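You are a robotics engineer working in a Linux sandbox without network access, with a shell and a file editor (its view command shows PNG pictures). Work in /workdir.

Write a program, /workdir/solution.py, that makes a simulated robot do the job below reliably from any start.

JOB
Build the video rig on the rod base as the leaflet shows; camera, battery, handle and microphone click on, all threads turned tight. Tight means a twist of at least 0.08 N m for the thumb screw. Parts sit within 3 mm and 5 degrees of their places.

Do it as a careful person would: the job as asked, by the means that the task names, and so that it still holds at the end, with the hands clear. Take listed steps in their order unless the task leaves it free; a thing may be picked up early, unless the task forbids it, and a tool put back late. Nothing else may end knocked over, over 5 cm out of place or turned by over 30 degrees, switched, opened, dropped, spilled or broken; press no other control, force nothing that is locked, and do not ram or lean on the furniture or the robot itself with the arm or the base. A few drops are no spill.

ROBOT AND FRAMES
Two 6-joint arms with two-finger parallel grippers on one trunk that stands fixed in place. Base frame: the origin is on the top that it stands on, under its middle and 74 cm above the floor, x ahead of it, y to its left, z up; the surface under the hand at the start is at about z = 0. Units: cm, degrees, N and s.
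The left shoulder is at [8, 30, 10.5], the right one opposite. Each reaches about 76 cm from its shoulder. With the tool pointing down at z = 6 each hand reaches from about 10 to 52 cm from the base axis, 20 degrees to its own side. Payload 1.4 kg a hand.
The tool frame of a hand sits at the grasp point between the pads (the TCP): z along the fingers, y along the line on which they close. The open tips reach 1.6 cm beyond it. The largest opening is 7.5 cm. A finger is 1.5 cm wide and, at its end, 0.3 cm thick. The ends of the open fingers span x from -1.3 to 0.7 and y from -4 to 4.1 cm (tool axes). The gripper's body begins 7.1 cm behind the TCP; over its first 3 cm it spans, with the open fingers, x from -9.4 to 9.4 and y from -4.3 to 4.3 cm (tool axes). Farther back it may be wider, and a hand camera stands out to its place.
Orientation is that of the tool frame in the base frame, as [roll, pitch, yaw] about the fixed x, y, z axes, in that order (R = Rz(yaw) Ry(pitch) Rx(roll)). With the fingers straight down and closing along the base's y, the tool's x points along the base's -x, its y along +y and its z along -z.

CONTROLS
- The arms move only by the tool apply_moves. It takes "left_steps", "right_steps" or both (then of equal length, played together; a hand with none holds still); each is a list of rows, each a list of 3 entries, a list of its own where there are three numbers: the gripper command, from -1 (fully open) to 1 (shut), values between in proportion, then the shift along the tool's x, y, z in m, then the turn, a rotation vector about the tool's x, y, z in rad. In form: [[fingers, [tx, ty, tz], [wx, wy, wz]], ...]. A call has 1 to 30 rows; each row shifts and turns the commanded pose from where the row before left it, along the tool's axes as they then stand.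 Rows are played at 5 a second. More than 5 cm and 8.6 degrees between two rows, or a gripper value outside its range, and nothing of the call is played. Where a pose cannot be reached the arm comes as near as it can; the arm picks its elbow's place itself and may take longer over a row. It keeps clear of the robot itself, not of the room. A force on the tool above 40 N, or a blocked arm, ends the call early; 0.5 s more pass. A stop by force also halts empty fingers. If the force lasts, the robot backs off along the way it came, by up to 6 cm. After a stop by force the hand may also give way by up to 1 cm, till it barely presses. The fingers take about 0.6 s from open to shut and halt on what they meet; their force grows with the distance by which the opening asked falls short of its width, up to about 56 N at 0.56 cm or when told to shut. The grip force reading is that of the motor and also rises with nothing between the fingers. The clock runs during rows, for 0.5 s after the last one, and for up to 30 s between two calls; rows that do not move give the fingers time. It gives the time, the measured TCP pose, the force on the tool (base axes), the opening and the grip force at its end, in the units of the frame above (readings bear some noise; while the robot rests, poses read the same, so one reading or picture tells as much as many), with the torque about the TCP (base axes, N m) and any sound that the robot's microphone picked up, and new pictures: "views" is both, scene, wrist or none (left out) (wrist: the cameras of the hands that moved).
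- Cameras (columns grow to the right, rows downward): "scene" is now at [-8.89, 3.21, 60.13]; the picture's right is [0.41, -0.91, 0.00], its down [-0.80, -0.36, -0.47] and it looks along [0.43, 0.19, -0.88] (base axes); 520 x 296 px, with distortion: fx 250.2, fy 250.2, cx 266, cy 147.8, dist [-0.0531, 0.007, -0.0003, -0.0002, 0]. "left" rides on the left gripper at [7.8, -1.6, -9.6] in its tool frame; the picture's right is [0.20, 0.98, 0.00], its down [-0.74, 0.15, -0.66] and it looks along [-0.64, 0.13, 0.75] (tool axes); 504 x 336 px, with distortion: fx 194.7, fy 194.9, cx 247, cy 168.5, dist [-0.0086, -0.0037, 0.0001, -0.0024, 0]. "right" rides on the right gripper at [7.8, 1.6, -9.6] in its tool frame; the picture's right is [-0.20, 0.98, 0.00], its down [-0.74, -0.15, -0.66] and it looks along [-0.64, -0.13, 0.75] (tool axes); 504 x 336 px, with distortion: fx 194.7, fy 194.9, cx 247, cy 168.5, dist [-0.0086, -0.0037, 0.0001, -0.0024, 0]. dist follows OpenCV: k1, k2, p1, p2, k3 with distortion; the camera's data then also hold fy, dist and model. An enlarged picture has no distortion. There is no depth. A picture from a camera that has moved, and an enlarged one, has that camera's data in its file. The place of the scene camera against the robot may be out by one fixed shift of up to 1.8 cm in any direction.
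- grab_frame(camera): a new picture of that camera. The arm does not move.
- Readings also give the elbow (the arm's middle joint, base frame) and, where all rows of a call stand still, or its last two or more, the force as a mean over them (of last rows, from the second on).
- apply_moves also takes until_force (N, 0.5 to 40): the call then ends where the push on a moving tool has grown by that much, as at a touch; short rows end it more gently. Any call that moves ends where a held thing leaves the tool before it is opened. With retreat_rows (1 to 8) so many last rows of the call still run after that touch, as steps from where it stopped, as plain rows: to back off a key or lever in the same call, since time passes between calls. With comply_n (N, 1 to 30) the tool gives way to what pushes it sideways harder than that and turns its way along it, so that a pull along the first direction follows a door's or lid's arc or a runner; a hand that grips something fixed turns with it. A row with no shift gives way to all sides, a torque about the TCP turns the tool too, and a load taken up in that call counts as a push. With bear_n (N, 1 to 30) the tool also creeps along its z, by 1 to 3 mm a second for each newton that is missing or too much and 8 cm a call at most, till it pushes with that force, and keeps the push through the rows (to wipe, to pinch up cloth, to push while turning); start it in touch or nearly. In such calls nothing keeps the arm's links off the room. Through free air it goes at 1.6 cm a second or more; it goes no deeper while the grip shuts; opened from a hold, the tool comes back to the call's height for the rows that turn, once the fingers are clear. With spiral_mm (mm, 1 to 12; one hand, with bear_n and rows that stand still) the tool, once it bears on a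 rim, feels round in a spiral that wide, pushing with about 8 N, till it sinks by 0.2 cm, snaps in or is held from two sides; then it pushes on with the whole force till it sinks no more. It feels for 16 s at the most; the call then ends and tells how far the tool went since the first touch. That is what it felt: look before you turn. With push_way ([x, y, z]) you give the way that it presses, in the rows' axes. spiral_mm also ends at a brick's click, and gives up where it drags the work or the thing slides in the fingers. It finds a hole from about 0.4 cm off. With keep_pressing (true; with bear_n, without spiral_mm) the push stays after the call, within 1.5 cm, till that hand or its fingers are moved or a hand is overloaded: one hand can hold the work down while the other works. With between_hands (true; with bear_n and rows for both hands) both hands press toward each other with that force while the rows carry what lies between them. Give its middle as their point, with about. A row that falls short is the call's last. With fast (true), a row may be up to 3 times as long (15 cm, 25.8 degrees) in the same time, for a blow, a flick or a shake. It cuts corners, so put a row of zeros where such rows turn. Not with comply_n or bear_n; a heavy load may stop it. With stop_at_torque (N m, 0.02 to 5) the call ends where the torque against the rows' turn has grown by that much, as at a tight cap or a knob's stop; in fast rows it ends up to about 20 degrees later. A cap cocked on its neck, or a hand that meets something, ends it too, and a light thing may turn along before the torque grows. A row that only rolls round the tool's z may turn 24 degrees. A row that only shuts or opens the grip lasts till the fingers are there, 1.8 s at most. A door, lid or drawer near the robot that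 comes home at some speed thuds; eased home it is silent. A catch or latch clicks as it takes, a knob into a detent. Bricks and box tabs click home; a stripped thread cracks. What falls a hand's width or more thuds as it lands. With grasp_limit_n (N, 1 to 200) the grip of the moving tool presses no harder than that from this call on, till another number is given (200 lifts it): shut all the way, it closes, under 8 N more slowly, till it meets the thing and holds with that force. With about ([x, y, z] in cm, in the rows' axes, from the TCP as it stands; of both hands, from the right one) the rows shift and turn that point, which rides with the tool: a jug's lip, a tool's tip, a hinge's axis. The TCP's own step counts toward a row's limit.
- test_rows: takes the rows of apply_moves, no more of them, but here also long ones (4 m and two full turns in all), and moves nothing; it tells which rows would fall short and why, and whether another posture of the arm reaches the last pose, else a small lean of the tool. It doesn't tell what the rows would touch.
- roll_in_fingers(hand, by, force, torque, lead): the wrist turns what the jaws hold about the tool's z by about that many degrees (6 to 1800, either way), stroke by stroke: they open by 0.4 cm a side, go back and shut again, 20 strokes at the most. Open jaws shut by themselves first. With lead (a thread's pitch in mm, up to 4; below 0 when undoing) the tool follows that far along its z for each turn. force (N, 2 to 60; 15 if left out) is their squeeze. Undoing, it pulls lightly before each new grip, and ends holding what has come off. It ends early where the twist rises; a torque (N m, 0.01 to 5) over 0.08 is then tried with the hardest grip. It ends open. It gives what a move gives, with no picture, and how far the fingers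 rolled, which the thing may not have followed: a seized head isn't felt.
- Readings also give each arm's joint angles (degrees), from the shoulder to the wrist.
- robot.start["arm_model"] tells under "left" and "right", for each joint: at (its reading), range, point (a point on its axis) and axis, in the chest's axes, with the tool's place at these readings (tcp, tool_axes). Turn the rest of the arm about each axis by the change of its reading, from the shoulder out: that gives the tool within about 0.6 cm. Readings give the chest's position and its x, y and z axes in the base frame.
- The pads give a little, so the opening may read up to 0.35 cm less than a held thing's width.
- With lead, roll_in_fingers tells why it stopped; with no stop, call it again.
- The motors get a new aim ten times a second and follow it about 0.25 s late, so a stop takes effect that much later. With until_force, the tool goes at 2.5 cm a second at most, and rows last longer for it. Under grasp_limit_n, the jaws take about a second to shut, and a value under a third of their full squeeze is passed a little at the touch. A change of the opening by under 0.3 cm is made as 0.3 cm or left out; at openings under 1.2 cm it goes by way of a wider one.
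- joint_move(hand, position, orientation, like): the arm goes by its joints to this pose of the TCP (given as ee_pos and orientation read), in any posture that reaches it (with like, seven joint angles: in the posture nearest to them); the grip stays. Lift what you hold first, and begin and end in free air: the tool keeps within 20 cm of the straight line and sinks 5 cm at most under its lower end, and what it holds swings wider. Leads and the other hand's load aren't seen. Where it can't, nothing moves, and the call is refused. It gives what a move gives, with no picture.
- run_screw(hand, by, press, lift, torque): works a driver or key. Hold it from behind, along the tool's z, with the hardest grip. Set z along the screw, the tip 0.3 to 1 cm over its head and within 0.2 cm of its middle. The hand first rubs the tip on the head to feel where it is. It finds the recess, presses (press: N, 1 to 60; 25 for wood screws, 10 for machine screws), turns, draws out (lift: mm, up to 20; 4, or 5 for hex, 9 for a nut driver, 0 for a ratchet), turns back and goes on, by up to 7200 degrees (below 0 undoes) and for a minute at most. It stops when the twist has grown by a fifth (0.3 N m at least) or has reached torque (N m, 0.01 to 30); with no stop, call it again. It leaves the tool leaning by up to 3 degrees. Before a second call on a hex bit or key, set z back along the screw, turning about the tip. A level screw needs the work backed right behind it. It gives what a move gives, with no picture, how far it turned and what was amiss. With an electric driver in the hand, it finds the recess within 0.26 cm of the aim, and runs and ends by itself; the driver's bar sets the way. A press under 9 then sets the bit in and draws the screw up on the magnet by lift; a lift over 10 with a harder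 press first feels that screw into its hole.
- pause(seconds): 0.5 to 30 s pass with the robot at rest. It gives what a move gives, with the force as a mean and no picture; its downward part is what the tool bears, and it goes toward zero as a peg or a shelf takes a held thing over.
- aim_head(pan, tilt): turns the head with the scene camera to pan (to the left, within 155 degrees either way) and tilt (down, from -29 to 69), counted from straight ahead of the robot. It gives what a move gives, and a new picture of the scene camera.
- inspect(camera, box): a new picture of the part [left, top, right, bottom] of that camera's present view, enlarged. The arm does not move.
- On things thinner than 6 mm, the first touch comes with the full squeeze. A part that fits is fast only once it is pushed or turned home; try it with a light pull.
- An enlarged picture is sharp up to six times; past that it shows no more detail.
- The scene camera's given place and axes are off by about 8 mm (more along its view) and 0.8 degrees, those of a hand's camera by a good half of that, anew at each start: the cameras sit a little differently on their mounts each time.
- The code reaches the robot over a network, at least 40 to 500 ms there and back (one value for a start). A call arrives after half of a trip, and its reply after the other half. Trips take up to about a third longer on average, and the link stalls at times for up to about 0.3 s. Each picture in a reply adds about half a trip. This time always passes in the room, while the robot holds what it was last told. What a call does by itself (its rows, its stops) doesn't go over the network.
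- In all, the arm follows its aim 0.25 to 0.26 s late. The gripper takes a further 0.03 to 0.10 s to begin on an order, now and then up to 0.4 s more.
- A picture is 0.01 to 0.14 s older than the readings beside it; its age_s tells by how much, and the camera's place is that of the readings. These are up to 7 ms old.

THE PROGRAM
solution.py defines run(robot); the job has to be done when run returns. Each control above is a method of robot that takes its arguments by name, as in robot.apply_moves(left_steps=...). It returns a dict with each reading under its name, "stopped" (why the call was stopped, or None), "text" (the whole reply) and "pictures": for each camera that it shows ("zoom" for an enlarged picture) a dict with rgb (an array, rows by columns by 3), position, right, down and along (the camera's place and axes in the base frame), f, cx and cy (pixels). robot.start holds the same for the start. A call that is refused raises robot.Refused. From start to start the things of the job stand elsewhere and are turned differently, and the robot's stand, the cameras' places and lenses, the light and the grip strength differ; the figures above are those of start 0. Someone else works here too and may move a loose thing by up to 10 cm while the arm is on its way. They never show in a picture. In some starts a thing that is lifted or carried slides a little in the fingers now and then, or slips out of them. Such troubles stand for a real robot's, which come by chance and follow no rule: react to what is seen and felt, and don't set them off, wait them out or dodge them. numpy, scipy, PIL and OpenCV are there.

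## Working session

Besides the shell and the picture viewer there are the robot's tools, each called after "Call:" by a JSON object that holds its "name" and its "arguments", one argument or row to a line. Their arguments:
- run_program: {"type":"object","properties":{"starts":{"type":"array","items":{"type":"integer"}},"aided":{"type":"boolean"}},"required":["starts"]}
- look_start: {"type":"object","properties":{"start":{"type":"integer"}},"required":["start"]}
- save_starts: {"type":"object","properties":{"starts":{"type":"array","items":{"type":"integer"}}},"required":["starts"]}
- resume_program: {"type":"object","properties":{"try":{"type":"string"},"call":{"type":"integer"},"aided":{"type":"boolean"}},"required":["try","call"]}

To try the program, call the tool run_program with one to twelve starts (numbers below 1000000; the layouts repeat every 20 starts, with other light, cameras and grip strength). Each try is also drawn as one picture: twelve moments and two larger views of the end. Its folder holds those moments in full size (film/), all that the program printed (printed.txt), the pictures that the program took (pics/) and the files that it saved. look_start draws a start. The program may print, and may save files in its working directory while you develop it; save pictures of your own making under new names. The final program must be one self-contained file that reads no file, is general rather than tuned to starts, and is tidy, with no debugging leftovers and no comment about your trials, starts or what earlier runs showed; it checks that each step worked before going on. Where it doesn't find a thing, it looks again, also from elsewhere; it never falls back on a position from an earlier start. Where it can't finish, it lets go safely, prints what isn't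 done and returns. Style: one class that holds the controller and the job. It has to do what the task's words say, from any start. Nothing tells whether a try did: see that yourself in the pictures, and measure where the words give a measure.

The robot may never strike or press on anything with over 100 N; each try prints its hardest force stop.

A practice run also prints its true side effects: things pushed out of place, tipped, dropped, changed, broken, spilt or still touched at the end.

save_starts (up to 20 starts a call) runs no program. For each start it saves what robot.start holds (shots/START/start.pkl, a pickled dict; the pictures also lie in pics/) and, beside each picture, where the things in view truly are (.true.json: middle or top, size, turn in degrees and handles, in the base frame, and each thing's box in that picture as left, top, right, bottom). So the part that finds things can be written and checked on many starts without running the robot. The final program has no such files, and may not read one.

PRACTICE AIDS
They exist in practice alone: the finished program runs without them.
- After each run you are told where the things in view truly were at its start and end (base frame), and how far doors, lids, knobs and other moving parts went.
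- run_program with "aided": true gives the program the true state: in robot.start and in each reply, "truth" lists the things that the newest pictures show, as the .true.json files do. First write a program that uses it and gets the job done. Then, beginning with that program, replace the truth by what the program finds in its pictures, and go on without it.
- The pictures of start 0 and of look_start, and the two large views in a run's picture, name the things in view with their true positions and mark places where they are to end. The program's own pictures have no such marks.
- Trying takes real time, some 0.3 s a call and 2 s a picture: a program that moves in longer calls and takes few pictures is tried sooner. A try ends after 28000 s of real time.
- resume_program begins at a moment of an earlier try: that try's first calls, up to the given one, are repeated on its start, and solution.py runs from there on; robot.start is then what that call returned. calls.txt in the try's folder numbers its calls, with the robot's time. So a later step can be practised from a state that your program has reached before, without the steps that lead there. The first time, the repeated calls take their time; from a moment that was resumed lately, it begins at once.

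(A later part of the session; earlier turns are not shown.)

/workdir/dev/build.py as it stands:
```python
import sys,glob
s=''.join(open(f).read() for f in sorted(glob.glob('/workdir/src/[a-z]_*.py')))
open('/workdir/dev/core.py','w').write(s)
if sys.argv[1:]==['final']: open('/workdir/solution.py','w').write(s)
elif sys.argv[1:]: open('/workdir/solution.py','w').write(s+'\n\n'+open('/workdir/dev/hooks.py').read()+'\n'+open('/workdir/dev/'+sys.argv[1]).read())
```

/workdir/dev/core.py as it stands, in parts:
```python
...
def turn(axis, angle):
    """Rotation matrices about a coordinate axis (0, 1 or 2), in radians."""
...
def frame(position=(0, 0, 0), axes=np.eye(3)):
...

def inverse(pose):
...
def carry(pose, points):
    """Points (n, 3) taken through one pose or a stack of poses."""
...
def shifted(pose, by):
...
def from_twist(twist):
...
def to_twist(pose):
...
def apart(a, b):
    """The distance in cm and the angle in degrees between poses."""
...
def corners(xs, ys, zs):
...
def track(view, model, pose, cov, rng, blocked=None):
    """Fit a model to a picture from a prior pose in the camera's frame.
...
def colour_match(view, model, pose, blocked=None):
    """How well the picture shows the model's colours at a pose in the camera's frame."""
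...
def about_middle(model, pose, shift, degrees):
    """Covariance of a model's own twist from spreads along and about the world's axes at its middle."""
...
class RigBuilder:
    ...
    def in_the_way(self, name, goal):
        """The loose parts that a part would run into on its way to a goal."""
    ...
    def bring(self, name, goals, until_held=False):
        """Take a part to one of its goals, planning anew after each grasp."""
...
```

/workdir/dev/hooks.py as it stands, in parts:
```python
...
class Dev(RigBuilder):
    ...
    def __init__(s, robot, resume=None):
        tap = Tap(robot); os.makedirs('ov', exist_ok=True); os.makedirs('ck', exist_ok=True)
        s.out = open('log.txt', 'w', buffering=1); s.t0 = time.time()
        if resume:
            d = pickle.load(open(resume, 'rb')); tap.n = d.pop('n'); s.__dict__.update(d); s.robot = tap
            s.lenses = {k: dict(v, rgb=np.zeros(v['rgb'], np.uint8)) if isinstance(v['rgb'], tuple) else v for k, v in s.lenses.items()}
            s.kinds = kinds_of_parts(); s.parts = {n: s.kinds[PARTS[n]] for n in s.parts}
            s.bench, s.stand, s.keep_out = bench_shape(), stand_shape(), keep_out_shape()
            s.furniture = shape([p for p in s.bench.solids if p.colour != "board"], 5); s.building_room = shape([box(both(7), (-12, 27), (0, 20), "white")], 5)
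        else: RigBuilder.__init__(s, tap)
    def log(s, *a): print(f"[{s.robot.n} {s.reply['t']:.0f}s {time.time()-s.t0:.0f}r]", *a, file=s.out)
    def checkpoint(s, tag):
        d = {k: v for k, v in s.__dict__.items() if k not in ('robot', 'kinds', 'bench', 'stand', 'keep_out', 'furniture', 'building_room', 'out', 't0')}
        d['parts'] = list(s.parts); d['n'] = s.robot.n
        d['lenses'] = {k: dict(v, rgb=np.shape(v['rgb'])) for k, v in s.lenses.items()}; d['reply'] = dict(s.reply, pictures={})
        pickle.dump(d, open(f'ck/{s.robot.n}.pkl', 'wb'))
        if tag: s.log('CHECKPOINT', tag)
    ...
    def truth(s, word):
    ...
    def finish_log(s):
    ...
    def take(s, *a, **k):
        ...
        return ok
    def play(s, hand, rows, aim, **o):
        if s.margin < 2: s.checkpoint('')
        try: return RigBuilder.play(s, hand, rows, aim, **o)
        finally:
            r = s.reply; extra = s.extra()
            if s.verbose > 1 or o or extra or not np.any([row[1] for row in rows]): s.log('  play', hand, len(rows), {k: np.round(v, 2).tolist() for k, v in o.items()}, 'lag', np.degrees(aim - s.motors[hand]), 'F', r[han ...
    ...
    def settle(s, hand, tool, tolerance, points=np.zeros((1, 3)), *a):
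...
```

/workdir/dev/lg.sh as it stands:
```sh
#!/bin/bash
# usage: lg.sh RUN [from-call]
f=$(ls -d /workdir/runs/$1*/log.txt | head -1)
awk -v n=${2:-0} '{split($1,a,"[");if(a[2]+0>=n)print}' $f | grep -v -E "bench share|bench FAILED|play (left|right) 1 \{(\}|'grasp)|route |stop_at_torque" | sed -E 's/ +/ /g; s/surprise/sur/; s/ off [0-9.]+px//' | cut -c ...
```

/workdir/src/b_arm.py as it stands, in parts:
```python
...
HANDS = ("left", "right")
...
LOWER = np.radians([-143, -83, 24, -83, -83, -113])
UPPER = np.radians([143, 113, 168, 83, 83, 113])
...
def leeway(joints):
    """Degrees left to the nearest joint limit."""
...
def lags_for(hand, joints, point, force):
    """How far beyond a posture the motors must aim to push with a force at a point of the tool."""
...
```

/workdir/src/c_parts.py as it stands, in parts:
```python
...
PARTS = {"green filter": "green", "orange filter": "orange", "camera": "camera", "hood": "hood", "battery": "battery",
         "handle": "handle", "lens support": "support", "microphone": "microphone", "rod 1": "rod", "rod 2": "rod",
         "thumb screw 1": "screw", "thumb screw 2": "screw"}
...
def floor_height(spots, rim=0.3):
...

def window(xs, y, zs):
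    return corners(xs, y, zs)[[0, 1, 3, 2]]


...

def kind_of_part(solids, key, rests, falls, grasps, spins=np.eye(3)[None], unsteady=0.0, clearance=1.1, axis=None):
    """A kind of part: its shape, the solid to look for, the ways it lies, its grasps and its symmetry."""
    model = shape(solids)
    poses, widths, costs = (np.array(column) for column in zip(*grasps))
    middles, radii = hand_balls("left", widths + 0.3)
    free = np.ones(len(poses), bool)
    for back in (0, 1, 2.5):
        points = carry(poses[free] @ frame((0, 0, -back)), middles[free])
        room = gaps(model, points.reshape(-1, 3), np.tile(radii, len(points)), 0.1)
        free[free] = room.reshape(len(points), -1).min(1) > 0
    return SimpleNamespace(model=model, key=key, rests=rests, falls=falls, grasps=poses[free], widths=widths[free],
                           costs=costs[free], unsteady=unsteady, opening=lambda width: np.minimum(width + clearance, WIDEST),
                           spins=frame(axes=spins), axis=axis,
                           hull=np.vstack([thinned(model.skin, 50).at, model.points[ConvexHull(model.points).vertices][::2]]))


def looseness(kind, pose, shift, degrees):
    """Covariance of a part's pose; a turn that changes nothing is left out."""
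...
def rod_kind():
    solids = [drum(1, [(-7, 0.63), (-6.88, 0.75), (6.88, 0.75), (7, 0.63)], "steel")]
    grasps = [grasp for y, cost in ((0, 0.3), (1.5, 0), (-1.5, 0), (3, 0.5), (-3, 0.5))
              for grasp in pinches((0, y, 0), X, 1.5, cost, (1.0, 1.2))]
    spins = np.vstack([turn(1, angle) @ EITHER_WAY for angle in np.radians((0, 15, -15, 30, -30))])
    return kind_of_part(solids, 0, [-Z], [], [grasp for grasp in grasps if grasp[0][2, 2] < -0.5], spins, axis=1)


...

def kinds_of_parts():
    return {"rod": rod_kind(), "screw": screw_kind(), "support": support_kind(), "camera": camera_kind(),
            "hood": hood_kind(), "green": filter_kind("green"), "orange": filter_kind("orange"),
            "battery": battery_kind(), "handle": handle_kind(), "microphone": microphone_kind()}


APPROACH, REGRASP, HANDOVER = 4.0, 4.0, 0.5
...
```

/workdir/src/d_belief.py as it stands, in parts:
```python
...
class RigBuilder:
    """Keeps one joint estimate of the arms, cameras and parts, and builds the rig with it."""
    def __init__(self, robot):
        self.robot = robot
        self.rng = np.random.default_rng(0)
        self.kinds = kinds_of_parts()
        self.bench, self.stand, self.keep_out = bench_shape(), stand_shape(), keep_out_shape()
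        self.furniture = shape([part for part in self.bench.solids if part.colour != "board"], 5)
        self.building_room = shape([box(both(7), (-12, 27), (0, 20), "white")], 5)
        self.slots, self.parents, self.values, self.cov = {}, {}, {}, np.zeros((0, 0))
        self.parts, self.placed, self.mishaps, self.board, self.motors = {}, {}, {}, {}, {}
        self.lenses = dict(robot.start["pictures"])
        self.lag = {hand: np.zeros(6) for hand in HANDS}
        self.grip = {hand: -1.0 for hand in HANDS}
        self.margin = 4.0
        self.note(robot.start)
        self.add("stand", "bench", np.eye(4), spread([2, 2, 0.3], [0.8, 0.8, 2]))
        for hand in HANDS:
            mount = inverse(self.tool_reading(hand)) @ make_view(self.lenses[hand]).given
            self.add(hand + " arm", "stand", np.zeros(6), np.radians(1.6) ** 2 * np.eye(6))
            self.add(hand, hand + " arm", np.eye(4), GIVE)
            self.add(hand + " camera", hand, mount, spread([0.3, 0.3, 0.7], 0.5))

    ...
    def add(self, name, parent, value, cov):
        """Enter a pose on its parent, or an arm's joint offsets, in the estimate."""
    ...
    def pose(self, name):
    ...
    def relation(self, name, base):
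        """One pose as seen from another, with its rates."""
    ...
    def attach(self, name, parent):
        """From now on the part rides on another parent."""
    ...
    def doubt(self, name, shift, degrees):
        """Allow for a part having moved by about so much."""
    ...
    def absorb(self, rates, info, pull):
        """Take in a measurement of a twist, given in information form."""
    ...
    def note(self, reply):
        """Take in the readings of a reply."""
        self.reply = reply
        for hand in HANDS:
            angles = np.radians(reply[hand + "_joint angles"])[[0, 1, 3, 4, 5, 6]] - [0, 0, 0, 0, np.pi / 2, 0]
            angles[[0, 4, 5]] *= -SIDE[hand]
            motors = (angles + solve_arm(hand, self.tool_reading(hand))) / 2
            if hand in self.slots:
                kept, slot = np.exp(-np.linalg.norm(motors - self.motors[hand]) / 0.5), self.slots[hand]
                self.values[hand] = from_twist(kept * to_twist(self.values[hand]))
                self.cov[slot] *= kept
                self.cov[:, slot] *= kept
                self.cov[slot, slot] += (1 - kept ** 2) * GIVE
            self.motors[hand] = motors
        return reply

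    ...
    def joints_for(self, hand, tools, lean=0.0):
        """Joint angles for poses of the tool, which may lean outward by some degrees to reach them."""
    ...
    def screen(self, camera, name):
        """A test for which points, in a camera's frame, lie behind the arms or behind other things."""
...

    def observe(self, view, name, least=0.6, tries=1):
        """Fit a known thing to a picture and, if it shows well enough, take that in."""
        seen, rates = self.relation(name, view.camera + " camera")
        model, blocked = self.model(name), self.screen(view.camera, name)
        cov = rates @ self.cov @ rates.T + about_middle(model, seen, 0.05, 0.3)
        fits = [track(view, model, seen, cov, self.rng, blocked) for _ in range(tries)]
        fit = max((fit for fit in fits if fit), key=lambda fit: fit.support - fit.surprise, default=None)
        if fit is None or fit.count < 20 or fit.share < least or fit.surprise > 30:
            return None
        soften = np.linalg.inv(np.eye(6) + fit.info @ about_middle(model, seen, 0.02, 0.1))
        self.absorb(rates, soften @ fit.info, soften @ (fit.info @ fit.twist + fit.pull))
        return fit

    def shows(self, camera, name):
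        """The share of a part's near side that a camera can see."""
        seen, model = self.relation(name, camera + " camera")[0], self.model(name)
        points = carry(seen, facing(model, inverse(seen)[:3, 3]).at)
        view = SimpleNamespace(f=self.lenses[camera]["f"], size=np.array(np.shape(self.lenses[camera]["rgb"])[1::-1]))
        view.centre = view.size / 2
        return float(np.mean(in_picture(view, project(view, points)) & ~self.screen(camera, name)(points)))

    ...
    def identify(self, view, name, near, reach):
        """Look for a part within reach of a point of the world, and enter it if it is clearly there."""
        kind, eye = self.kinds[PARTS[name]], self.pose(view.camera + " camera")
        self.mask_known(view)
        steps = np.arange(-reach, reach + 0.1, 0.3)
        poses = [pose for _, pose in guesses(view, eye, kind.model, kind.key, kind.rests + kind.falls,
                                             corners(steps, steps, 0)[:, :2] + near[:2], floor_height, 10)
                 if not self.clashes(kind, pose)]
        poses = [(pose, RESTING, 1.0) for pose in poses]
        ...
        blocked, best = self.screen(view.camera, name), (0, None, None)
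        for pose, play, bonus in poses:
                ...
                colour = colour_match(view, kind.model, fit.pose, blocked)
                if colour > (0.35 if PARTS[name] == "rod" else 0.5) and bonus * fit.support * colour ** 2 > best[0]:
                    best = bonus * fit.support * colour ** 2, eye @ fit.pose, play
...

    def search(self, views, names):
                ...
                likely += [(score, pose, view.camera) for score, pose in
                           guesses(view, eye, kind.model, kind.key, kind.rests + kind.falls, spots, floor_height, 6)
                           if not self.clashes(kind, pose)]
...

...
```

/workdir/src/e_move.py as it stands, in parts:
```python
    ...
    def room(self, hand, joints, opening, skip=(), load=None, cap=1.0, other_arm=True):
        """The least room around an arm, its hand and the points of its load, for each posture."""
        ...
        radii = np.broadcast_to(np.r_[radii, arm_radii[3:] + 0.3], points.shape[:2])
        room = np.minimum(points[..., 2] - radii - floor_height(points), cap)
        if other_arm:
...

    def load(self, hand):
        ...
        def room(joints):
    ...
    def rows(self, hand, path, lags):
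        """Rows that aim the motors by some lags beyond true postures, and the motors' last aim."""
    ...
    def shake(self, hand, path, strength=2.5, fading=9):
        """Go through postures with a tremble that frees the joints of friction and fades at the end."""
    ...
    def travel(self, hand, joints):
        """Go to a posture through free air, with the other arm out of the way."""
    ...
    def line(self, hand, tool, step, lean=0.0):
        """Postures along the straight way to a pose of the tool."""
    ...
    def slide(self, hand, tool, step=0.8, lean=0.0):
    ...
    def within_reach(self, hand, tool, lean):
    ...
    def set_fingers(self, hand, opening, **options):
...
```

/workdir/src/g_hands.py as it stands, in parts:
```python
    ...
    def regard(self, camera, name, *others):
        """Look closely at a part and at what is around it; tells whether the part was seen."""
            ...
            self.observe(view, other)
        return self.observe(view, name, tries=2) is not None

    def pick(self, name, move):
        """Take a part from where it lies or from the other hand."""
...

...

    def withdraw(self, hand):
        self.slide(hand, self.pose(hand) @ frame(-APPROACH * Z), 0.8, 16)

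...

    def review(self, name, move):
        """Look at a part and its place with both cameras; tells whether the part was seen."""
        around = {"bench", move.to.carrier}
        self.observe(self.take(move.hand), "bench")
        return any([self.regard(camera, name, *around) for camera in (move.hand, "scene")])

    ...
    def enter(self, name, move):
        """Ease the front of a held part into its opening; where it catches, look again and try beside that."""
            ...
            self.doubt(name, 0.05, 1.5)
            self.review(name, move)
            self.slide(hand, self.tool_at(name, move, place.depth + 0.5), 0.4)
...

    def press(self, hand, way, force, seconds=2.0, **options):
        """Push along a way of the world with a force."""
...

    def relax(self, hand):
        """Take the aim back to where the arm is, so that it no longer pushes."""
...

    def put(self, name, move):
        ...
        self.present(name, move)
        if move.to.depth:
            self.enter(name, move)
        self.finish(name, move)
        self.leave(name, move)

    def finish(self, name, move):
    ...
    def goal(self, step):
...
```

```bash
cd /workdir; dev/lg.sh 042 0 260
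```

```text
[465 1354s 14r] see right:camera share 0.96 n 379 sur 0.4 moved 0.09cm 0.2deg colour 0.75
[466 1354s 15r] see scene:camera share 1.02 n 376 sur 1.6 moved 0.05cm 0.2deg colour 0.80
[466 1354s 15r] free cam [0.01 0.88 4.97] [-0.16 -0.08 0.1 ] F [0.4, 0.6, -0.5] [-0.04 0.03 16.14] [([30.0, 6.8, 8.2], -90.0, 1)]
[467 1357s 16r] [48.15 21.4 79.54 69.67 0.1 93.76] [ 0. 9.76 7.37 8.77 8.84 -1.37] [[-0.71 0.7 0.12]
 [ 0.71 0.7 0.12]
 [-0. 0.17 -0.98]]
[471 1364s 22r] see right:camera share 0.93 n 288 sur 0.1 moved 0.01cm 0.1deg colour 0.85
[472 1364s 24r] see scene:camera share 1.01 n 399 sur 0.5 moved 0.01cm 0.1deg colour 0.80
[474 1370s 27r] settle in 2 [-0.07 0.01 0.02] 0.08
[475 1374s 31r] touch cam [0.01 0.89 4.98] [-0.15 -0.09 0.09] F [0.0, -0.4, 2.1] [ 0.07 1.77 13.16] [([30.0, 6.8, 8.1], -90.0, 2)]
[476 1376s 34r] f 6 moved [-0.01 0.01 0.2 -0.01 0.19 -0.09] lag [ 0. 1.83 1.19 1.71 1.49 -0.17] [0.11, 0.33, 5.73] []
[476 1376s 34r] cam [0.01 0.89 4.98] [-0.15 -0.09 0.09] F [-0.3, 0.4, 5.7] [ 0.06 1.67 13.04] [([30.0, 6.8, 8.1], -90.0, 1)]
[477 1377s 37r] f 10 moved [ 0.1 0.12 0.17 0.11 0.36 -0.24] lag [-0.05 2.94 2.14 2.71 2.43 -0.19] [-0.75, -0.38, 9.98] []
[477 1377s 37r] cam [0.01 0.89 4.98] [-0.15 -0.09 0.09] F [-1.3, -0.1, 9.7] [ 0.01 1.65 12.95] [([30.0, 6.8, 8.1], -90.0, 1)]
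[478 1379s 40r] f 14 moved [ 0.19 0.14 0.27 0.28 0.4 -0.3 ] lag [-0.1 4.15 2.97 3.66 3.51 -0.31] [-0.22, -0.13, 14.51] []
[478 1379s 40r] cam [0.01 0.89 4.98] [-0.15 -0.09 0.09] F [0.2, -0.2, 14.4] [-0.11 1.59 12.87] [([30.0, 6.8, 8.1], -90.0, 1)]
[479 1381s 43r] play right 6 {} lag [-0.06 5.52 3.44 4.79 4.59 -0.46] F [-0.3, 0.7, 19.1] w 0.0 ['heard: snap']
[479 1381s 43r] f 18 moved [ 0.11 -0. 0.72 0.27 0.44 -0.33] lag [-0.06 5.52 3.44 4.79 4.59 -0.46] [-0.17, 0.52, 19.1] ['heard: snap']
[479 1381s 43r] cam [0.01 0.89 4.98] [-0.15 -0.09 0.09] F [-0.3, 0.7, 19.1] [-0.17 1.42 12.74] [([30.0, 6.7, 8.1], -90.0, 0)]
[480 1383s 45r] f 22 moved [ 0.16 0.17 0.95 0.52 0.48 -0.4 ] lag [-0.08 6.58 4.14 5.67 5.68 -0.56] [-0.78, 0.05, 22.19] []
[480 1383s 45r] cam [0.01 0.89 4.98] [-0.15 -0.09 0.09] F [-0.5, -1.0, 22.2] [-0.32 1.29 12.48] [([30.0, 6.7, 8.1], -90.0, 0)]
[481 1384s 48r] f 26 moved [ 0.17 0.94 0.71 0.83 0.46 -0.37] lag [-0.09 7.04 5.3 6.47 6.81 -0.77] [-0.17, 0.83, 25.48] []
[481 1384s 48r] cam [0.01 0.89 4.98] [-0.15 -0.09 0.09] F [-1.1, 1.7, 25.7] [-0.33 1.29 12.07] [([30.0, 6.7, 8.1], -90.0, 0)]
[482 1386s 51r] f 30 moved [ 0.19 0.95 0.78 0.8 0.5 -0.42] lag [-0.1 8.26 6.15 7.63 7.89 -0.89] [-0.52, 1.15, 28.94] []
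[482 1386s 51r] cam [0.01 0.89 4.98] [-0.15 -0.09 0.09] F [-0.5, 1.1, 30.1] [-0.34 1.27 12.03] [([30.0, 6.7, 8.1], -90.0, 0)]
[483 1389s 54r] f 0 moved [-0.23 -0. 0.15 0.14 -0.12 -0.12] lag [ 0.12 -0. -0.15 -0.13 0.12 0.12] [-0.74, -0.68, -0.6] []
[483 1389s 54r] cam [0.01 0.89 4.98] [-0.15 -0.09 0.09] F [-1.2, -0.5, 0.6] [ 0.09 1.6 13.08] [([30.0, 6.7, 8.1], -90.0, 0)]
[486 1391s 57r] see right:camera share 0.92 n 287 sur 0.7 moved 0.07cm 0.5deg colour 0.85
[487 1391s 58r] see scene:camera share 0.99 n 398 sur 0.2 moved 0.01cm 0.1deg colour 0.80
[487 1391s 58r] end cam [0.01 0.88 4.89] [0.26 0.02 0.29] F [-1.0, -1.0, -1.0] [ 0.24 1.52 16.01] [([30.0, 6.7, 8.1], -90.0, 0)]
[487 1391s 58r] CHECKPOINT end
[487 1391s 58r] END pics 9
```

```bash
cd /workdir
python3 - <<'E'
def sub(p,a,b,n=1):
    s=open(p).read();assert s.count(a)>=1,(p,a);open(p,'w').write(s.replace(a,b) if n==0 else s.replace(a,b,n))
# ---- parts
p='src/c_parts.py'
sub(p,'''

def kinds_of_parts():''','''
# Where the fingertips press a part that clicks on, and how far apart they stand for that.
PRESS_POINTS = {"camera": ((0, 0.8, 7.18), 0.0), "battery": ((0, 0, 7), 0.0), "handle": ((0, 0, 5.4), 0.0),
                "microphone": ((0, -0.55, 3.35), 0.9)}
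FINGERTIP = np.array([0.17, 0, 1.6])


def kinds_of_parts():''')
sub(p,'''def window(xs''','''def surface_height(spots):
    """The height of the table, the board or the rod base under spots."""
    return np.where((np.abs(spots[..., 0]) < 4.6) & (np.abs(spots[..., 1]) < 9), 4.8, floor_height(spots))


def window(xs''')
# ---- belief
p='src/d_belief.py'
sub(p,'''        self.margin = 4.0
''','''        self.entered, self.snapped = {}, set()
        self.margin, self.headroom, self.snaps = 4.0, 0.0, 0
''')
sub(p,'''        self.reply = reply
''','''        self.reply = reply
        self.snaps += "snap" in str(reply.get("heard"))
''')
s=open(p).read()
a=s.index('    def observe(self');b=s.index('    def shows(self')
s=s[:a]+'''    def match(self, view, name, least=0.6, tries=1, looser=0.0):
        """The best fit of a known thing to a picture, if it shows well enough."""
        seen, rates = self.relation(name, view.camera + " camera")
        model, blocked = self.model(name), self.screen(view.camera, name)
        cov = rates @ self.cov @ rates.T + about_middle(model, seen, 0.05, 0.3) + looser
        fits = [track(view, model, seen, cov, self.rng, blocked) for _ in range(tries)]
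        fit = max((fit for fit in fits if fit), key=lambda fit: fit.support - fit.surprise, default=None)
        if fit is None or fit.count < 20 or fit.share < least or fit.surprise > 30:
            return None
        if name in self.parts and colour_match(view, model, fit.pose, blocked) < self.parts[name].faintest * least:
            return None
        return fit

    def observe(self, view, name, least=0.6, tries=1, slips=()):
        """Take in where a picture shows a known thing, which may have slipped by some cm and degrees."""
        fit, looser = self.match(view, name, least, tries), 0.0
        for shift, degrees in slips:
            more = looseness(self.parts[name], self.pose(name), shift, degrees)
            other = self.match(view, name, 0.78, tries, more)
            if other and (fit is None or other.support > fit.support + 15 + 0.05 * abs(fit.support)):
                fit, looser = other, more
        if fit is not None:
            self.cov[self.slots[name], self.slots[name]] += looser if name != "bench" else 0
            seen, rates = self.relation(name, view.camera + " camera")
            soften = np.linalg.inv(np.eye(6) + fit.info @ about_middle(self.model(name), seen, 0.02, 0.1))
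            self.absorb(rates, soften @ fit.info, soften @ (fit.info @ fit.twist + fit.pull))
        return fit

'''+s[b:]
s=s.replace('''            self.cov[self.slots[name], self.slots[name]] += looser if name != "bench" else 0
''','''            if slips:
                self.cov[self.slots[name], self.slots[name]] += looser
''')
s=s.replace("near[:2], floor_height, 10)","near[:2], surface_height, 10)").replace("spots, floor_height, 6)","spots, surface_height, 6)")
s=s.replace('''colour > (0.35 if PARTS[name] == "rod" else 0.5) and''','''colour > kind.faintest and''')
s+='''
    def forget(self, name):
        del self.parts[name]
        self.entered.pop(name, None)
'''
open(p,'w').write(s)
p='src/c_parts.py'
sub(p,"clearance=1.1, axis=None):","clearance=1.1, axis=None,\n                 faintest=0.5):")
sub(p,"spins=frame(axes=spins), axis=axis,","spins=frame(axes=spins), axis=axis, faintest=faintest,")
sub(p,"spins, axis=1)","spins, axis=1, faintest=0.35)")
p='src/e_move.py'
sub(p,"radii - floor_height(points), cap)","radii - floor_height(points) - self.headroom, cap)")
# ---- hands
p='src/g_hands.py'
sub(p,"return self.observe(view, name, tries=2) is not None","return self.observe(view, name, tries=2, slips=((0.4, 6), (1.2, 15))) is not None")
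s=open(p).read()
a=s.index('    def pick(self');b=s.index('    def withdraw(self')
s=s[:a]+'''    def seize(self, name, move):
        """Close a hand on a part."""
        hand, kind = move.hand, self.parts[name]

        def tool(back):
            return self.pose(name) @ move.grasp @ frame(-back * Z)
        self.set_fingers(hand, kind.opening(move.width))
        self.travel(hand, self.joints_for(hand, tool(APPROACH), 16))
        for back in (2.0, 0.0):
            self.doubt(name, 0.1, 1.0)
            before = tool(0)
            if not self.regard(hand, name, "bench") or max(np.divide(apart(before, tool(0)), (1.5, 20))) > 1:
                raise RuntimeError(f"the {name} is not where it was")
            self.slide(hand, self.within_reach(hand, tool(back), 8), 0.6, 16)
        self.settle(hand, self.within_reach(hand, tool(0), 8), 0.1)
        self.set_fingers(hand, 0, grasp_limit_n=200)
        if abs(self.opening(hand) + 0.1 - move.width) > 0.3 + 0.05 * move.width:
            self.set_fingers(hand, kind.opening(move.width))
            raise RuntimeError(f"the fingers did not close on the {name}")
        self.attach(name, hand)
        offset = to_twist(self.values[name] @ move.grasp) * [1, 0, 1, 0, 1, 0]
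        self.add(name, hand, from_twist(offset) @ inverse(move.grasp), looseness(kind, np.eye(4), 0.12, 2.5))

    def pick(self, name, move):
        """Take a part from where it lies or from the other hand."""
        giver = self.parents[name]
        self.seize(name, move)
        if giver in HANDS:
            self.set_fingers(giver, self.parts[name].opening(self.opening(giver) + 0.1))
            self.withdraw(giver)
        else:
            self.slide(move.hand, shifted(self.pose(move.hand), 3.5 * Z), 0.6, 16)

'''+s[b:]
a=s.index('    def press(self');b=s.index('    def relax(self')
s=s[:a]+s[b:]
s=s.replace('''        if move.to.depth:
            self.enter(name, move)
        self.finish''','''        if move.to.depth:
            self.enter(name, move)
        if move.to.step:
            self.entered[name] = move
        self.finish''')
s+='''
    def pressing_pose(self, name, spot, opening, tried):
        """The hand and the tool's pose that press on a spot with the least bending of the arm."""
        yaw, lean, side = np.radians(corners(np.arange(-180, 180, 15), np.arange(-45, 46, 5), np.arange(-45, 46, 5))).T
        axes = turn(2, yaw) @ turn(1, np.pi - lean) @ turn(0, side)
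        if opening:
            axes = axes[np.abs(axes[:, :, 1] @ self.pose(name)[:3, 0]) > 0.995]
        tools, offers = frame(spot - axes @ FINGERTIP, axes), []
        for hand in HANDS:
            joints, above = self.joints_for(hand, tools), self.joints_for(hand, shifted(tools, 2.5 * Z))
            lags = lags_for(hand, joints, FINGERTIP, -30 * Z)
            costs = np.degrees(np.abs(lags).max(1)) + 40 * (1 + axes[:, 2, 2])
            costs += 2 * np.linalg.norm(above - self.joints(hand), axis=1) + 30 * tried.count(hand)
            order = np.argsort(costs)
            order = order[np.min([leeway(at[order]) for at in (joints, above, joints + lags)], 0) > 0.5][:150]
            if len(order):
                clear = ((self.room(hand, joints[order], opening, [name], None, 1.0, False) > 0.6)
                         & (self.room(hand, self.joints_for(hand, shifted(tools[order], 0.4 * Z)), opening, (), None, 1.0, False) > 0.1))
                offers += [(costs[index], hand, tools[index]) for index in order[clear][:1]]
        if not offers:
            raise RuntimeError(f"no way to press on the {name}")
        return min(offers, key=lambda offer: offer[0])[1:]

    def click(self, name, tried):
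        """Press a part straight down with the fingertips, harder and harder; tells whether it was heard to snap."""
        point, opening = PRESS_POINTS[name]
        hand, tool = self.pressing_pose(name, carry(self.pose(name), np.array([point]))[0], opening, tried)
        tried.append(hand)
        held_at, snaps = inverse(self.pose(name)) @ tool, self.snaps
        self.travel(hand, self.joints_for(hand, shifted(tool, 2.5 * Z)), opening)
        self.review(name, hand)
        tool = self.pose(name) @ held_at
        self.settle(hand, shifted(tool, 0.6 * Z), 0.1, FINGERTIP[None], Z)
        self.shake(hand, self.line(hand, shifted(tool, -0.8 * Z), 0.3), 1.4, 5)
        posture, touch, force = self.joints(hand), self.pose(hand), 4
        while self.snaps == snaps and force < 34 and np.linalg.norm((self.pose(hand) - touch)[:2, 3]) < 1.0:
            self.push(hand, posture, np.r_[np.linspace(force, force + 5, 4), 2 * [force + 5]])
            force += 5
        self.push(hand, posture, np.linspace(force, 0, 8))
        self.slide(hand, shifted(self.pose(hand), 2.5 * Z), 0.6, 16)
        self.doubt(name, 0.15, 1.0)
        self.review(name, hand)
        return self.snaps > snaps

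    def push(self, hand, posture, forces):
        lags = np.outer(forces, lags_for(hand, posture, FINGERTIP, -Z))
        lags *= np.minimum(1, np.where(lags > 0, UPPER - posture, posture - LOWER).clip(0.01) / np.abs(lags).clip(1e-6)).min(1)[:, None]
        self.play(hand, *self.rows(hand, np.array(len(forces) * [posture]), lags))
'''
s=s.replace('''    def review(self, name, move):
        """Look at a part and its place with both cameras; tells whether the part was seen."""
        around = {"bench", move.to.carrier}
        self.observe(self.take(move.hand), "bench")
        return any([self.regard(camera, name, *around) for camera in (move.hand, "scene")])''','''    def review(self, name, hand, carrier="bench"):
        """Look at a part and its place with both cameras; tells whether the part was seen."""
        self.observe(self.take(hand), "bench")
        return any([self.regard(camera, name, *sorted({"bench", carrier})) for camera in (hand, "scene")])''')
s=s.replace("self.review(name, move)","self.review(name, move.hand, move.to.carrier)")
s=s.replace('''        self.travel(hand, self.joints_for(hand, shifted(tool, 2.5 * Z)), opening)
''','''        self.slide(hand, self.pose(hand) @ frame(-2 * Z), 0.8, 16)
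        self.travel(hand, self.joints_for(hand, shifted(tool, 2.5 * Z)))
        self.set_fingers(hand, opening)
''').replace('''        self.slide(hand, self.pose(hand) @ frame(-2 * Z), 0.8, 16)
''','')
open(p,'w').write(s)
E
cat > dev/x3.py <<'E'
def run(robot):
    j=Dev(robot,'/workdir/runs/042_start4/ck/487.pkl')
    j.placed['camera']='camera'
    try:
        for step in ('hood','green filter','orange filter','battery','handle','microphone'):
            name=step;goal=j.goal(step);j.log('in way',j.in_the_way(name,goal))
            j.bring(name,[goal]);j.placed[step]=name;j.checkpoint(step)
            if name in PRESS_POINTS: j.log('CLICK',j.click(name,[]),to_twist(j.values[name]),j.truth(name))
    finally: j.finish_log()
E
python3 - <<'E'
p='/workdir/dev/hooks.py';s=open(p).read()
s=s.replace("            d = pickle.load(open(resume, 'rb'));","            s.entered, s.snapped, s.headroom, s.snaps = {}, set(), 0.0, 0\n            d = pickle.load(open(resume, 'rb'));")
s=s.replace("    def play(s, hand, rows, aim, **o):\n        if s.margin < 2: s.checkpoint('')","    def set_fingers(s, *a, **k):\n        if s.margin < 2: s.checkpoint('')\n        s.quiet = True\n        try: RigBuilder.set_fingers(s, *a, **k)\n        finally: s.quiet = False\n    quiet = False\n    def push(s, hand, posture, forces):\n        RigBuilder.push(s, hand, posture, forces); s.log('  push', forces[-1], s.reply[hand + '_contact_force'], s.pose(hand)[:3, 3], np.degrees(s.lag[hand]))\n    def play(s, hand, rows, aim, **o):\n        if s.margin < 2 and not s.quiet: s.checkpoint('')")
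s=s.replace("'out', 't0')","'out', 't0', 'quiet')")
open(p,'w').write(s)
E
python3 dev/build.py x3.py; python3 -c "
import pickle
L=pickle.load(open('/workdir/runs/042_start4/calls.pkl','rb'))
print([r.get('heard') for n,_,_,r in L])"
```

```text
[None, None, None, None, None, None, None, None, None, None, None, None, None, None, None, None, None, 'snap', None, None, None, None, None, None, None, None]
```

Call:
{"name": "resume_program", "arguments": {
  "try": "042_start4",
  "call": 487,
  "aided": true
}}

```text
start 4: the program crashed; ended at 1568 s after 83 calls; force stops 1, the hardest at 68 N; side effects: rig green is still touched; picture: runs/043_start4/film.png
truly, at the start (base frame, cm): rig rod middle [30.8, 23.0, 1.5], turned -28.0 degrees; rig rod middle [45.2, 46.9, 1.5], turned -52.0 degrees; lens support middle [32.6, 50.3, 2.8], turned -83.0 degrees; matte box hood middle [29.8, 38.0, 6.1], turned 159.0 degrees; orange filter slide middle [43.0, 22.8, 5.8], turned -90.0 degrees; green filter slide middle [43.0, 17.2, 5.8], turned -90.0 degrees; thumb screw middle [41.5, -3.2, 1.8], turned -156.0 degrees; thumb screw middle [45.6, 27.6, 1.8], turned -127.0 degrees; box camera middle [22.2, -22.0, 3.6], turned 15.0 degrees; block battery middle [46.1, -29.0, 2.8], turned 169.0 degrees; top handle middle [46.7, -13.8, 2.1], turned 172.0 degrees; rig microphone middle [48.2, 4.2, 2.0], turned -97.0 degrees; white lead middle [42.0, -38.0, 0.3]; green lead middle [42.0, -41.5, 0.3]; yellow lead middle [42.0, -45.0, 0.3]; white plug middle [25.0, -38.0, 0.6], turned -90.0 degrees
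truly, at the end (base frame, cm): rig rod middle [33.5, 12.9, 2.8], turned -97.0 degrees; rig rod middle [27.5, 13.6, 2.9], turned -97.0 degrees; lens support middle [30.6, 14.1, 3.5], turned -96.0 degrees; matte box hood middle [31.6, 20.3, 6.5], turned -95.0 degrees; orange filter slide middle [43.0, 22.8, 5.8], turned -90.0 degrees; green filter slide middle [32.3, 18.0, 15.0], turned -94.0 degrees; thumb screw middle [27.1, 10.6, 5.2], turned -137.0 degrees; box camera middle [29.8, 7.8, 8.3], turned -96.0 degrees; block battery middle [46.1, -29.0, 2.8], turned 98.0 degrees; top handle middle [46.7, -13.8, 2.1], turned 172.0 degrees; rig microphone middle [48.2, 4.2, 2.0], turned -98.0 degrees; video rig work board middle [35.5, 8.5, 1.5], turned -90.0 degrees; rod base middle [29.3, 2.8, 3.3], turned -96.0 degrees; video rig leaflet middle [63.5, 14.7, 13.3], turned -90.0 degrees; blue plug middle [25.0, 56.0, 0.6], turned -90.0 degrees; blue lead middle [42.0, 56.0, 0.3]
Traceback (most recent call last):
  File "solution.py", line 2007, in run
    j.bring(name,[goal]);j.placed[step]=name;j.checkpoint(step)
    ~~~~~~~^^^^^^^^^^^^^
  File "solution.py", line 1881, in bring
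    self.put(name, moves[0])
    ~~~~~~~~^^^^^^^^^^^^^^^^
  File "solution.py", line 1932, in put
    s.move, s.name = move, name; s.log('PUT', name, move.hand, move.to.step, to_twist(move.to.pose)); return RigBuilder.put(s, name, move)
                                                                                                             ~~~~~~~~~~~~~~^^^^^^^^^^^^^^^
  File "solution.py", line 1721, in put
    self.leave(name, move)
    ~~~~~~~~~~^^^^^^^^^^^^
  File "solution.py", line 1982, in leave
    try: RigBuilder.leave(s, name, move)
         ~~~~~~~~~~~~~~~~^^^^^^^^^^^^^^^
  File "solution.py", line 1787, in leave
    self.relax(hand)
    ~~~~~~~~~~^^^^^^
  File "solution.py", line 1711, in relax
    self.play(hand, *self.rows(hand, np.array(2 * [self.joints(hand)]), np.zeros(6)))
    ~~~~~~~~~^^^^^^^^^^^^^^^^^^^^^^^^^^^^^^^^^^^^^^^^^^^^^^^^^^^^^^^^^^^^^^^^^^^^^^^^
  File "solution.py", line 1977, in play
    try: return RigBuilder.play(s, hand, rows, aim, **o)
                ~~~~~~~~~~~~~~~^^^^^^^^^^^^^^^^^^^^^^^^^
  File "solution.py", line 1307, in play
    stopped = self.note(self.robot.apply_moves(**{hand + "_steps": rows}, **options))["stopped"]
                        ~~~~~~~~~~~~~~~~~~~~~~^^^^^^^^^^^^^^^^^^^^^^^^^^^^^^^^^^^^^^
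  File "solution.py", line 1898, in call
    r = getattr(s.r, name)(**k); s.n += 1; s.pics += len(r.get('pictures') or {})
Refused: row 1 steps farther than a row can; nothing moved
```

```bash
cd /workdir; dev/lg.sh 043 0 200 | grep -v "see .*share" | head -120
```

```text
[487 1391s 3r] in way []
[487 1391s 4r] PLAN hood 0.8s 21>lT22 l7:1.8
[487 1391s 4r] PICK hood left w 6.34 grasp [0.04 3.17 9.99] [-0.38 0. -0.92]
[498 1429s 29r] settle in 2 [-0.02 -0.01 0.02] 0.03
[500 1433s 35r] PLAN hood 0.5s 21>lT22 l7:1.5
[500 1433s 35r] PUT hood left None [-12.42 -5.75 0. 0. 0. 0.52]
[506 1451s 61r] settle in 1 [ 0.12 -0.02 0.37] 0.41
[510 1455s 72r] advance to -0.15 got 0.99 lag [ 0.11 1.41 0.86 -1.03 -0.11 0.45] F [-0.5, -1.1, 5.5] side [-0.19 0.02 0. ] [-1.06 -0.28 0.19]
[516 1460s 82r] LEFT hood [-12.73 -5.65 0.8 -0.01 -0.09 0.53] off [0.87 5.1 ] [([15.2, -1.0, 5.7], -59.0, 5)]
[516 1460s 82r] PLAN hood 0.1s 19>l15:1.1
[516 1460s 82r] PICK hood left w 6.34 grasp [-0.03 3.17 10. ] [ 0.26 0. -0.97]
[524 1481s 98r] settle in 1 [-0.09 0.02 0.01] 0.10
[526 1485s 104r] PLAN hood 0.0s 19>l14:0.2
[526 1485s 104r] PUT hood left hood [ 0. 13.7 1.7 0. 0. 0. ]
[531 1501s 129r] settle in 1 [ 0.01 0.19 -0.1 ] 0.26
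[535 1505s 136r] settle in 1 [-0.03 -0.01 0.03] 0.05
[536 1508s 142r] advance to 3.15 got 3.40 lag [ 0.12 0.16 0.1 -0.45 0.96 -0.27] F [0.5, 0.9, 0.1] side [-0.09 0. 0.11] [ 1.01 -0.1 -0.26]
[537 1513s 151r] advance to 0.00 got 0.17 lag [ 0.09 0.23 0.14 -0.53 0.58 -0.04] F [0.2, -0.1, -0.9] side [-0.12 0. 0.16] [ 0.57 -0.09 -0.12]
[538 1515s 155r] advance to -0.17 got 0.11 lag [ 0. -0.03 0.46 -0.89 0.71 -0.39] F [-0.2, 0.7, -0.9] side [-0.08 0. 0.18] [ 0.92 0.13 -0.22]
[539 1517s 159r] advance to -0.29 got 0.06 lag [-0.02 0.15 0.35 -0.87 0.79 -0.42] F [1.3, 0.1, 0.4] side [-0.1 0. 0.21] [ 0.96 0.02 -0.18]
[540 1519s 164r] advance to -0.35 got 0.00 lag [-0.01 0.12 0.34 -0.88 0.83 -0.4 ] F [-0.2, 1.3, -0.4] side [-0.1 0. 0.19] [ 1.01 0.04 -0.18]
[546 1524s 173r] LEFT hood [-0.04 14.27 1.76 -0.02 0.01 0.01] off [0.58 1.2 ] [([30.0, 19.6, 6.8], -90.0, 1)]
[546 1524s 173r] CHECKPOINT hood
[546 1524s 173r] in way []
[546 1524s 174r] PLAN green filter 0.2s 28>l29:0.9
[546 1524s 174r] PICK green filter left w 0.6 grasp [-0.3 0. 9.02] [ 0.5 0. -0.87]
[554 1539s 184r] settle in 2 [-0.06 -0. 0.07] 0.09
[556 1543s 188r] PLAN green filter 0.1s 26>l29:0.3
[556 1543s 188r] PUT green filter left green filter [-0.03 15.19 4.6 -0.02 0.01 0.01]
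[561 1550s 199r] settle in 1 [-0.03 -0.02 -0.03] 0.05
[567 1558s 209r] settle in 3 [ 0. -0. -0.01] 0.02
[568 1561s 214r] advance to 6.35 got 6.64 lag [-0.11 0.31 0.21 0.23 0.13 0.16] F [-0.6, 0.1, 0.0] side [0.14 0.06 0. ] [-0.4 -0.69 0.38]
[569 1568s 229r] advance to -0.80 got 4.81 lag [ 0.56 5.62 5.05 -0.97 4.39 -4.05] F [-12.4, 5.5, 24.1] side [1.1 0.63 0. ] [ 0.16 -10.1 -1.74]
[569 1568s 229r] LEFT green filter [ 2.67 15.81 9.6 -0.02 -0.17 -0.02] off [ 5.72 10.25] [([43.0, 22.8, 5.8], -90.0, 0), ([32.2, 18.0, 15.0], -94.0, 16)]
[569 1568s 229r] CHECKPOINT end
[569 1568s 229r] END pics 30
```

```bash
cd /workdir; dev/lg.sh 043 526 200 | grep "see " | head -30; python3 - <<'E'
import pickle
L=pickle.load(open('/workdir/runs/043_start4/calls.pkl','rb'))
for n,name,k,r in L:
    if n>=530: print(n,name,r.get('left_grip_width'),[(t['name'][:6],t['centre'],t['yaw'],t['tilt']) for t in r.get('truth') or [] if 'hood' in t['name'] or 'base' in t['name'] or 'green f' in t['name']])
E
python3 dev/ov.py 043 533 534 545 546 563 564
```

```text
[529 1497s 124r] see left:hood share 0.94 n 365 sur 0.1 moved 0.05cm 0.5deg colour 0.85
[530 1497s 126r] see scene:hood share 0.94 n 399 sur 4.7 moved 0.05cm 0.4deg colour 0.83
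[533 1501s 131r] see left:hood share 0.95 n 366 sur 0.7 moved 0.01cm 0.1deg colour 0.83
[534 1501s 133r] see scene:hood share 0.94 n 399 sur 1.7 moved 0.03cm 0.1deg colour 0.83
[545 1524s 172r] see left:hood share 0.94 n 378 sur 9.3 moved 0.65cm 1.1deg colour 0.85
[546 1524s 173r] see scene:hood share 0.94 n 400 sur 1.4 moved 0.02cm 0.2deg colour 0.86
[549 1528s 177r] see left:green filter share 0.96 n 220 sur 1.2 moved 0.07cm 1.2deg colour 0.89
[551 1531s 180r] see left:green filter share 0.94 n 214 sur 0.8 moved 0.11cm 0.8deg colour 0.82
[559 1546s 194r] see left:hood share 0.95 n 321 sur 1.3 moved 0.03cm 0.2deg colour 0.94
[559 1546s 194r] see left:green filter share 0.98 n 255 sur 0.2 moved 0.08cm 0.7deg colour 0.95
[560 1546s 195r] see scene:hood share 1.00 n 326 sur 1.3 moved 0.01cm 0.1deg colour 0.91
[560 1546s 196r] see scene:green filter share 0.82 n 252 sur 23.3 moved 0.12cm 1.2deg colour 0.94
[563 1550s 201r] see left:hood share 0.96 n 333 sur 0.1 moved 0.01cm 0.0deg colour 0.93
[563 1550s 201r] see left:green filter share 0.96 n 255 sur 3.0 moved 0.02cm 0.2deg colour 0.95
[564 1550s 202r] see scene:hood share 0.99 n 328 sur 1.3 moved 0.01cm 0.1deg colour 0.90
[564 1550s 203r] see scene:green filter share 0.91 n 251 sur 0.5 moved 0.14cm 3.8deg colour 0.92
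530 inspect None [('matte ', [29.9, 23.9, 6.6], -90.0, 1), ('green ', [43.0, 17.2, 5.8], -90.0, 0), ('rod ba', [30.0, 2.0, 2.8], -90.0, 0)]
531 apply_moves 6.36 [('matte ', [30.0, 23.6, 6.7], -90.0, 1), ('green ', [43.0, 17.2, 5.8], -90.0, 0), ('rod ba', [30.0, 2.0, 2.8], -90.0, 0)]
532 grab_frame None [('matte ', [30.0, 23.6, 6.7], -90.0, 1), ('green ', [43.0, 17.2, 5.8], -90.0, 0), ('rod ba', [30.0, 2.0, 2.8], -90.0, 0)]
533 inspect None [('matte ', [30.0, 23.6, 6.7], -90.0, 1), ('green ', [43.0, 17.2, 5.8], -90.0, 0), ('rod ba', [30.0, 2.0, 2.8], -90.0, 0)]
534 inspect None [('matte ', [30.0, 23.6, 6.7], -90.0, 1), ('green ', [43.0, 17.2, 5.8], -90.0, 0), ('rod ba', [30.0, 2.0, 2.8], -90.0, 0)]
535 apply_moves 6.36 [('matte ', [30.0, 23.1, 6.8], -90.0, 1), ('green ', [43.0, 17.2, 5.8], -90.0, 0), ('rod ba', [30.0, 2.0, 2.8], -90.0, 0)]
536 apply_moves 6.36 [('matte ', [30.0, 22.6, 6.9], -90.0, 2), ('green ', [43.0, 17.2, 5.8], -90.0, 0), ('rod ba', [30.0, 2.0, 2.8], -90.0, 0)]
537 apply_moves 6.36 [('matte ', [30.0, 19.2, 6.9], -90.0, 1), ('green ', [43.0, 17.2, 5.8], -90.0, 0), ('rod ba', [30.0, 2.0, 2.8], -90.0, 0)]
538 apply_moves 6.36 [('matte ', [30.0, 19.2, 7.0], -90.0, 1), ('green ', [43.0, 17.2, 5.8], -90.0, 0), ('rod ba', [30.0, 2.0, 2.8], -90.0, 0)]
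539 apply_moves 6.36 [('matte ', [30.0, 19.1, 7.0], -90.0, 1), ('green ', [43.0, 17.2, 5.8], -90.0, 0), ('rod ba', [30.0, 2.0, 2.8], -90.0, 0)]
540 apply_moves 6.36 [('matte ', [30.0, 19.1, 7.0], -90.0, 1), ('green ', [43.0, 17.2, 5.8], -90.0, 0), ('rod ba', [30.0, 2.0, 2.8], -90.0, 0)]
541 apply_moves 6.36 [('matte ', [30.0, 19.1, 7.0], -90.0, 1), ('green ', [43.0, 17.2, 5.8], -90.0, 0), ('rod ba', [30.0, 2.0, 2.8], -90.0, 0)]
542 apply_moves 7.45 [('matte ', [30.0, 19.5, 6.9], -89.0, 1), ('green ', [43.0, 17.2, 5.8], -90.0, 0), ('rod ba', [30.0, 2.0, 2.8], -90.0, 0)]
543 apply_moves 7.45 [('matte ', [30.0, 19.6, 6.8], -90.0, 1), ('green ', [43.0, 17.2, 5.8], -90.0, 0), ('rod ba', [30.0, 2.0, 2.8], -90.0, 0)]
544 grab_frame None [('matte ', [30.0, 19.6, 6.8], -90.0, 1), ('green ', [43.0, 17.2, 5.8], -90.0, 0), ('rod ba', [30.0, 2.0, 2.8], -90.0, 0)]
545 inspect None [('matte ', [30.0, 19.6, 6.8], -90.0, 1), ('green ', [43.0, 17.2, 5.8], -90.0, 0), ('rod ba', [30.0, 2.0, 2.8], -90.0, 0)]
546 inspect None [('matte ', [30.0, 19.6, 6.8], -90.0, 1), ('green ', [43.0, 17.2, 5.8], -90.0, 0), ('rod ba', [30.0, 2.0, 2.8], -90.0, 0)]
547 apply_moves 1.29 [('matte ', [30.0, 19.6, 6.8], -90.0, 1), ('green ', [43.0, 17.2, 5.8], -90.0, 0), ('rod ba', [30.0, 2.0, 2.8], -90.0, 0)]
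548 apply_moves 1.29 [('matte ', [30.0, 19.6, 6.8], -90.0, 1), ('green ', [43.0, 17.2, 5.8], -90.0, 0), ('rod ba', [30.0, 2.0, 2.8], -90.0, 0)]
549 inspect None [('matte ', [30.0, 19.6, 6.8], -90.0, 1), ('green ', [43.0, 17.2, 5.8], -90.0, 0), ('rod ba', [30.0, 2.0, 2.8], -90.0, 0)]
550 apply_moves 1.29 [('matte ', [30.0, 19.6, 6.8], -90.0, 1), ('green ', [43.0, 17.2, 5.8], -90.0, 0), ('rod ba', [30.0, 2.0, 2.8], -90.0, 0)]
551 inspect None [('matte ', [30.0, 19.6, 6.8], -90.0, 1), ('green ', [43.0, 17.2, 5.8], -90.0, 0), ('rod ba', [30.0, 2.0, 2.8], -90.0, 0)]
552 apply_moves 1.29 [('matte ', [30.0, 19.6, 6.8], -90.0, 1), ('green ', [43.0, 17.2, 5.8], -90.0, 0), ('rod ba', [30.0, 2.0, 2.8], -90.0, 0)]
553 apply_moves 1.29 [('matte ', [30.0, 19.6, 6.8], -90.0, 1), ('green ', [43.0, 17.2, 5.8], -90.0, 0), ('rod ba', [30.0, 2.0, 2.8], -90.0, 0)]
554 apply_moves 1.29 [('matte ', [30.0, 19.6, 6.8], -90.0, 1), ('green ', [43.0, 17.2, 5.8], -90.0, 0), ('rod ba', [30.0, 2.0, 2.8], -90.0, 0)]
555 apply_moves 0.51 [('matte ', [30.0, 19.6, 6.8], -90.0, 1), ('green ', [43.0, 17.2, 5.8], -90.0, 0), ('rod ba', [30.0, 2.0, 2.8], -90.0, 0)]
556 apply_moves 0.51 [('matte ', [30.0, 19.6, 6.8], -90.0, 1), ('green ', [43.0, 17.4, 9.2], -90.0, 0), ('rod ba', [30.0, 2.0, 2.8], -90.0, 0)]
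557 apply_moves 0.51 [('matte ', [30.0, 19.6, 6.8], -90.0, 1), ('green ', [30.0, 17.1, 17.8], -90.0, 3), ('rod ba', [30.0, 2.0, 2.8], -90.0, 0)]
558 grab_frame None [('matte ', [30.0, 19.6, 6.8], -90.0, 1), ('green ', [30.0, 17.1, 17.8], -90.0, 3), ('rod ba', [30.0, 2.0, 2.8], -90.0, 0)]
559 inspect None [('matte ', [30.0, 19.6, 6.8], -90.0, 1), ('green ', [30.0, 17.1, 17.8], -90.0, 3), ('rod ba', [30.0, 2.0, 2.8], -90.0, 0)]
560 inspect None [('matte ', [30.0, 19.6, 6.8], -90.0, 1), ('green ', [30.0, 17.1, 17.8], -90.0, 3), ('rod ba', [30.0, 2.0, 2.8], -90.0, 0)]
561 apply_moves 0.51 [('matte ', [30.0, 19.6, 6.8], -90.0, 1), ('green ', [30.2, 17.3, 16.9], -90.0, 2), ('rod ba', [30.0, 2.0, 2.8], -90.0, 0)]
562 grab_frame None [('matte ', [30.0, 19.6, 6.8], -90.0, 1), ('green ', [30.2, 17.3, 16.9], -90.0, 2), ('rod ba', [30.0, 2.0, 2.8], -90.0, 0)]
563 inspect None [('matte ', [30.0, 19.6, 6.8], -90.0, 1), ('green ', [30.2, 17.3, 16.9], -90.0, 2), ('rod ba', [30.0, 2.0, 2.8], -90.0, 0)]
564 inspect None [('matte ', [30.0, 19.6, 6.8], -90.0, 1), ('green ', [30.2, 17.3, 16.9], -90.0, 2), ('rod ba', [30.0, 2.0, 2.8], -90.0, 0)]
565 apply_moves 0.51 [('matte ', [30.0, 19.6, 6.8], -90.0, 1), ('green ', [30.2, 17.2, 16.6], -92.0, 5), ('rod ba', [30.0, 2.0, 2.8], -90.0, 0)]
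566 apply_moves 0.51 [('matte ', [30.0, 19.6, 6.8], -90.0, 1), ('green ', [30.2, 17.4, 16.7], -92.0, 5), ('rod ba', [30.0, 2.0, 2.8], -90.0, 0)]
567 apply_moves 0.51 [('matte ', [30.0, 19.6, 6.8], -90.0, 1), ('green ', [30.2, 17.3, 16.7], -92.0, 5), ('rod ba', [30.0, 2.0, 2.8], -90.0, 0)]
568 apply_moves 0.51 [('matte ', [30.1, 19.6, 6.8], -90.0, 1), ('green ', [30.4, 17.2, 16.0], -91.0, 6), ('rod ba', [30.0, 2.0, 2.8], -90.0, 0)]
569 apply_moves 0.51 [('matte ', [31.6, 20.3, 6.5], -95.0, 5), ('green ', [32.2, 18.0, 15.0], -94.0, 16), ('rod ba', [29.3, 2.8, 3.3], -96.0, 3)]
6 pictures
```

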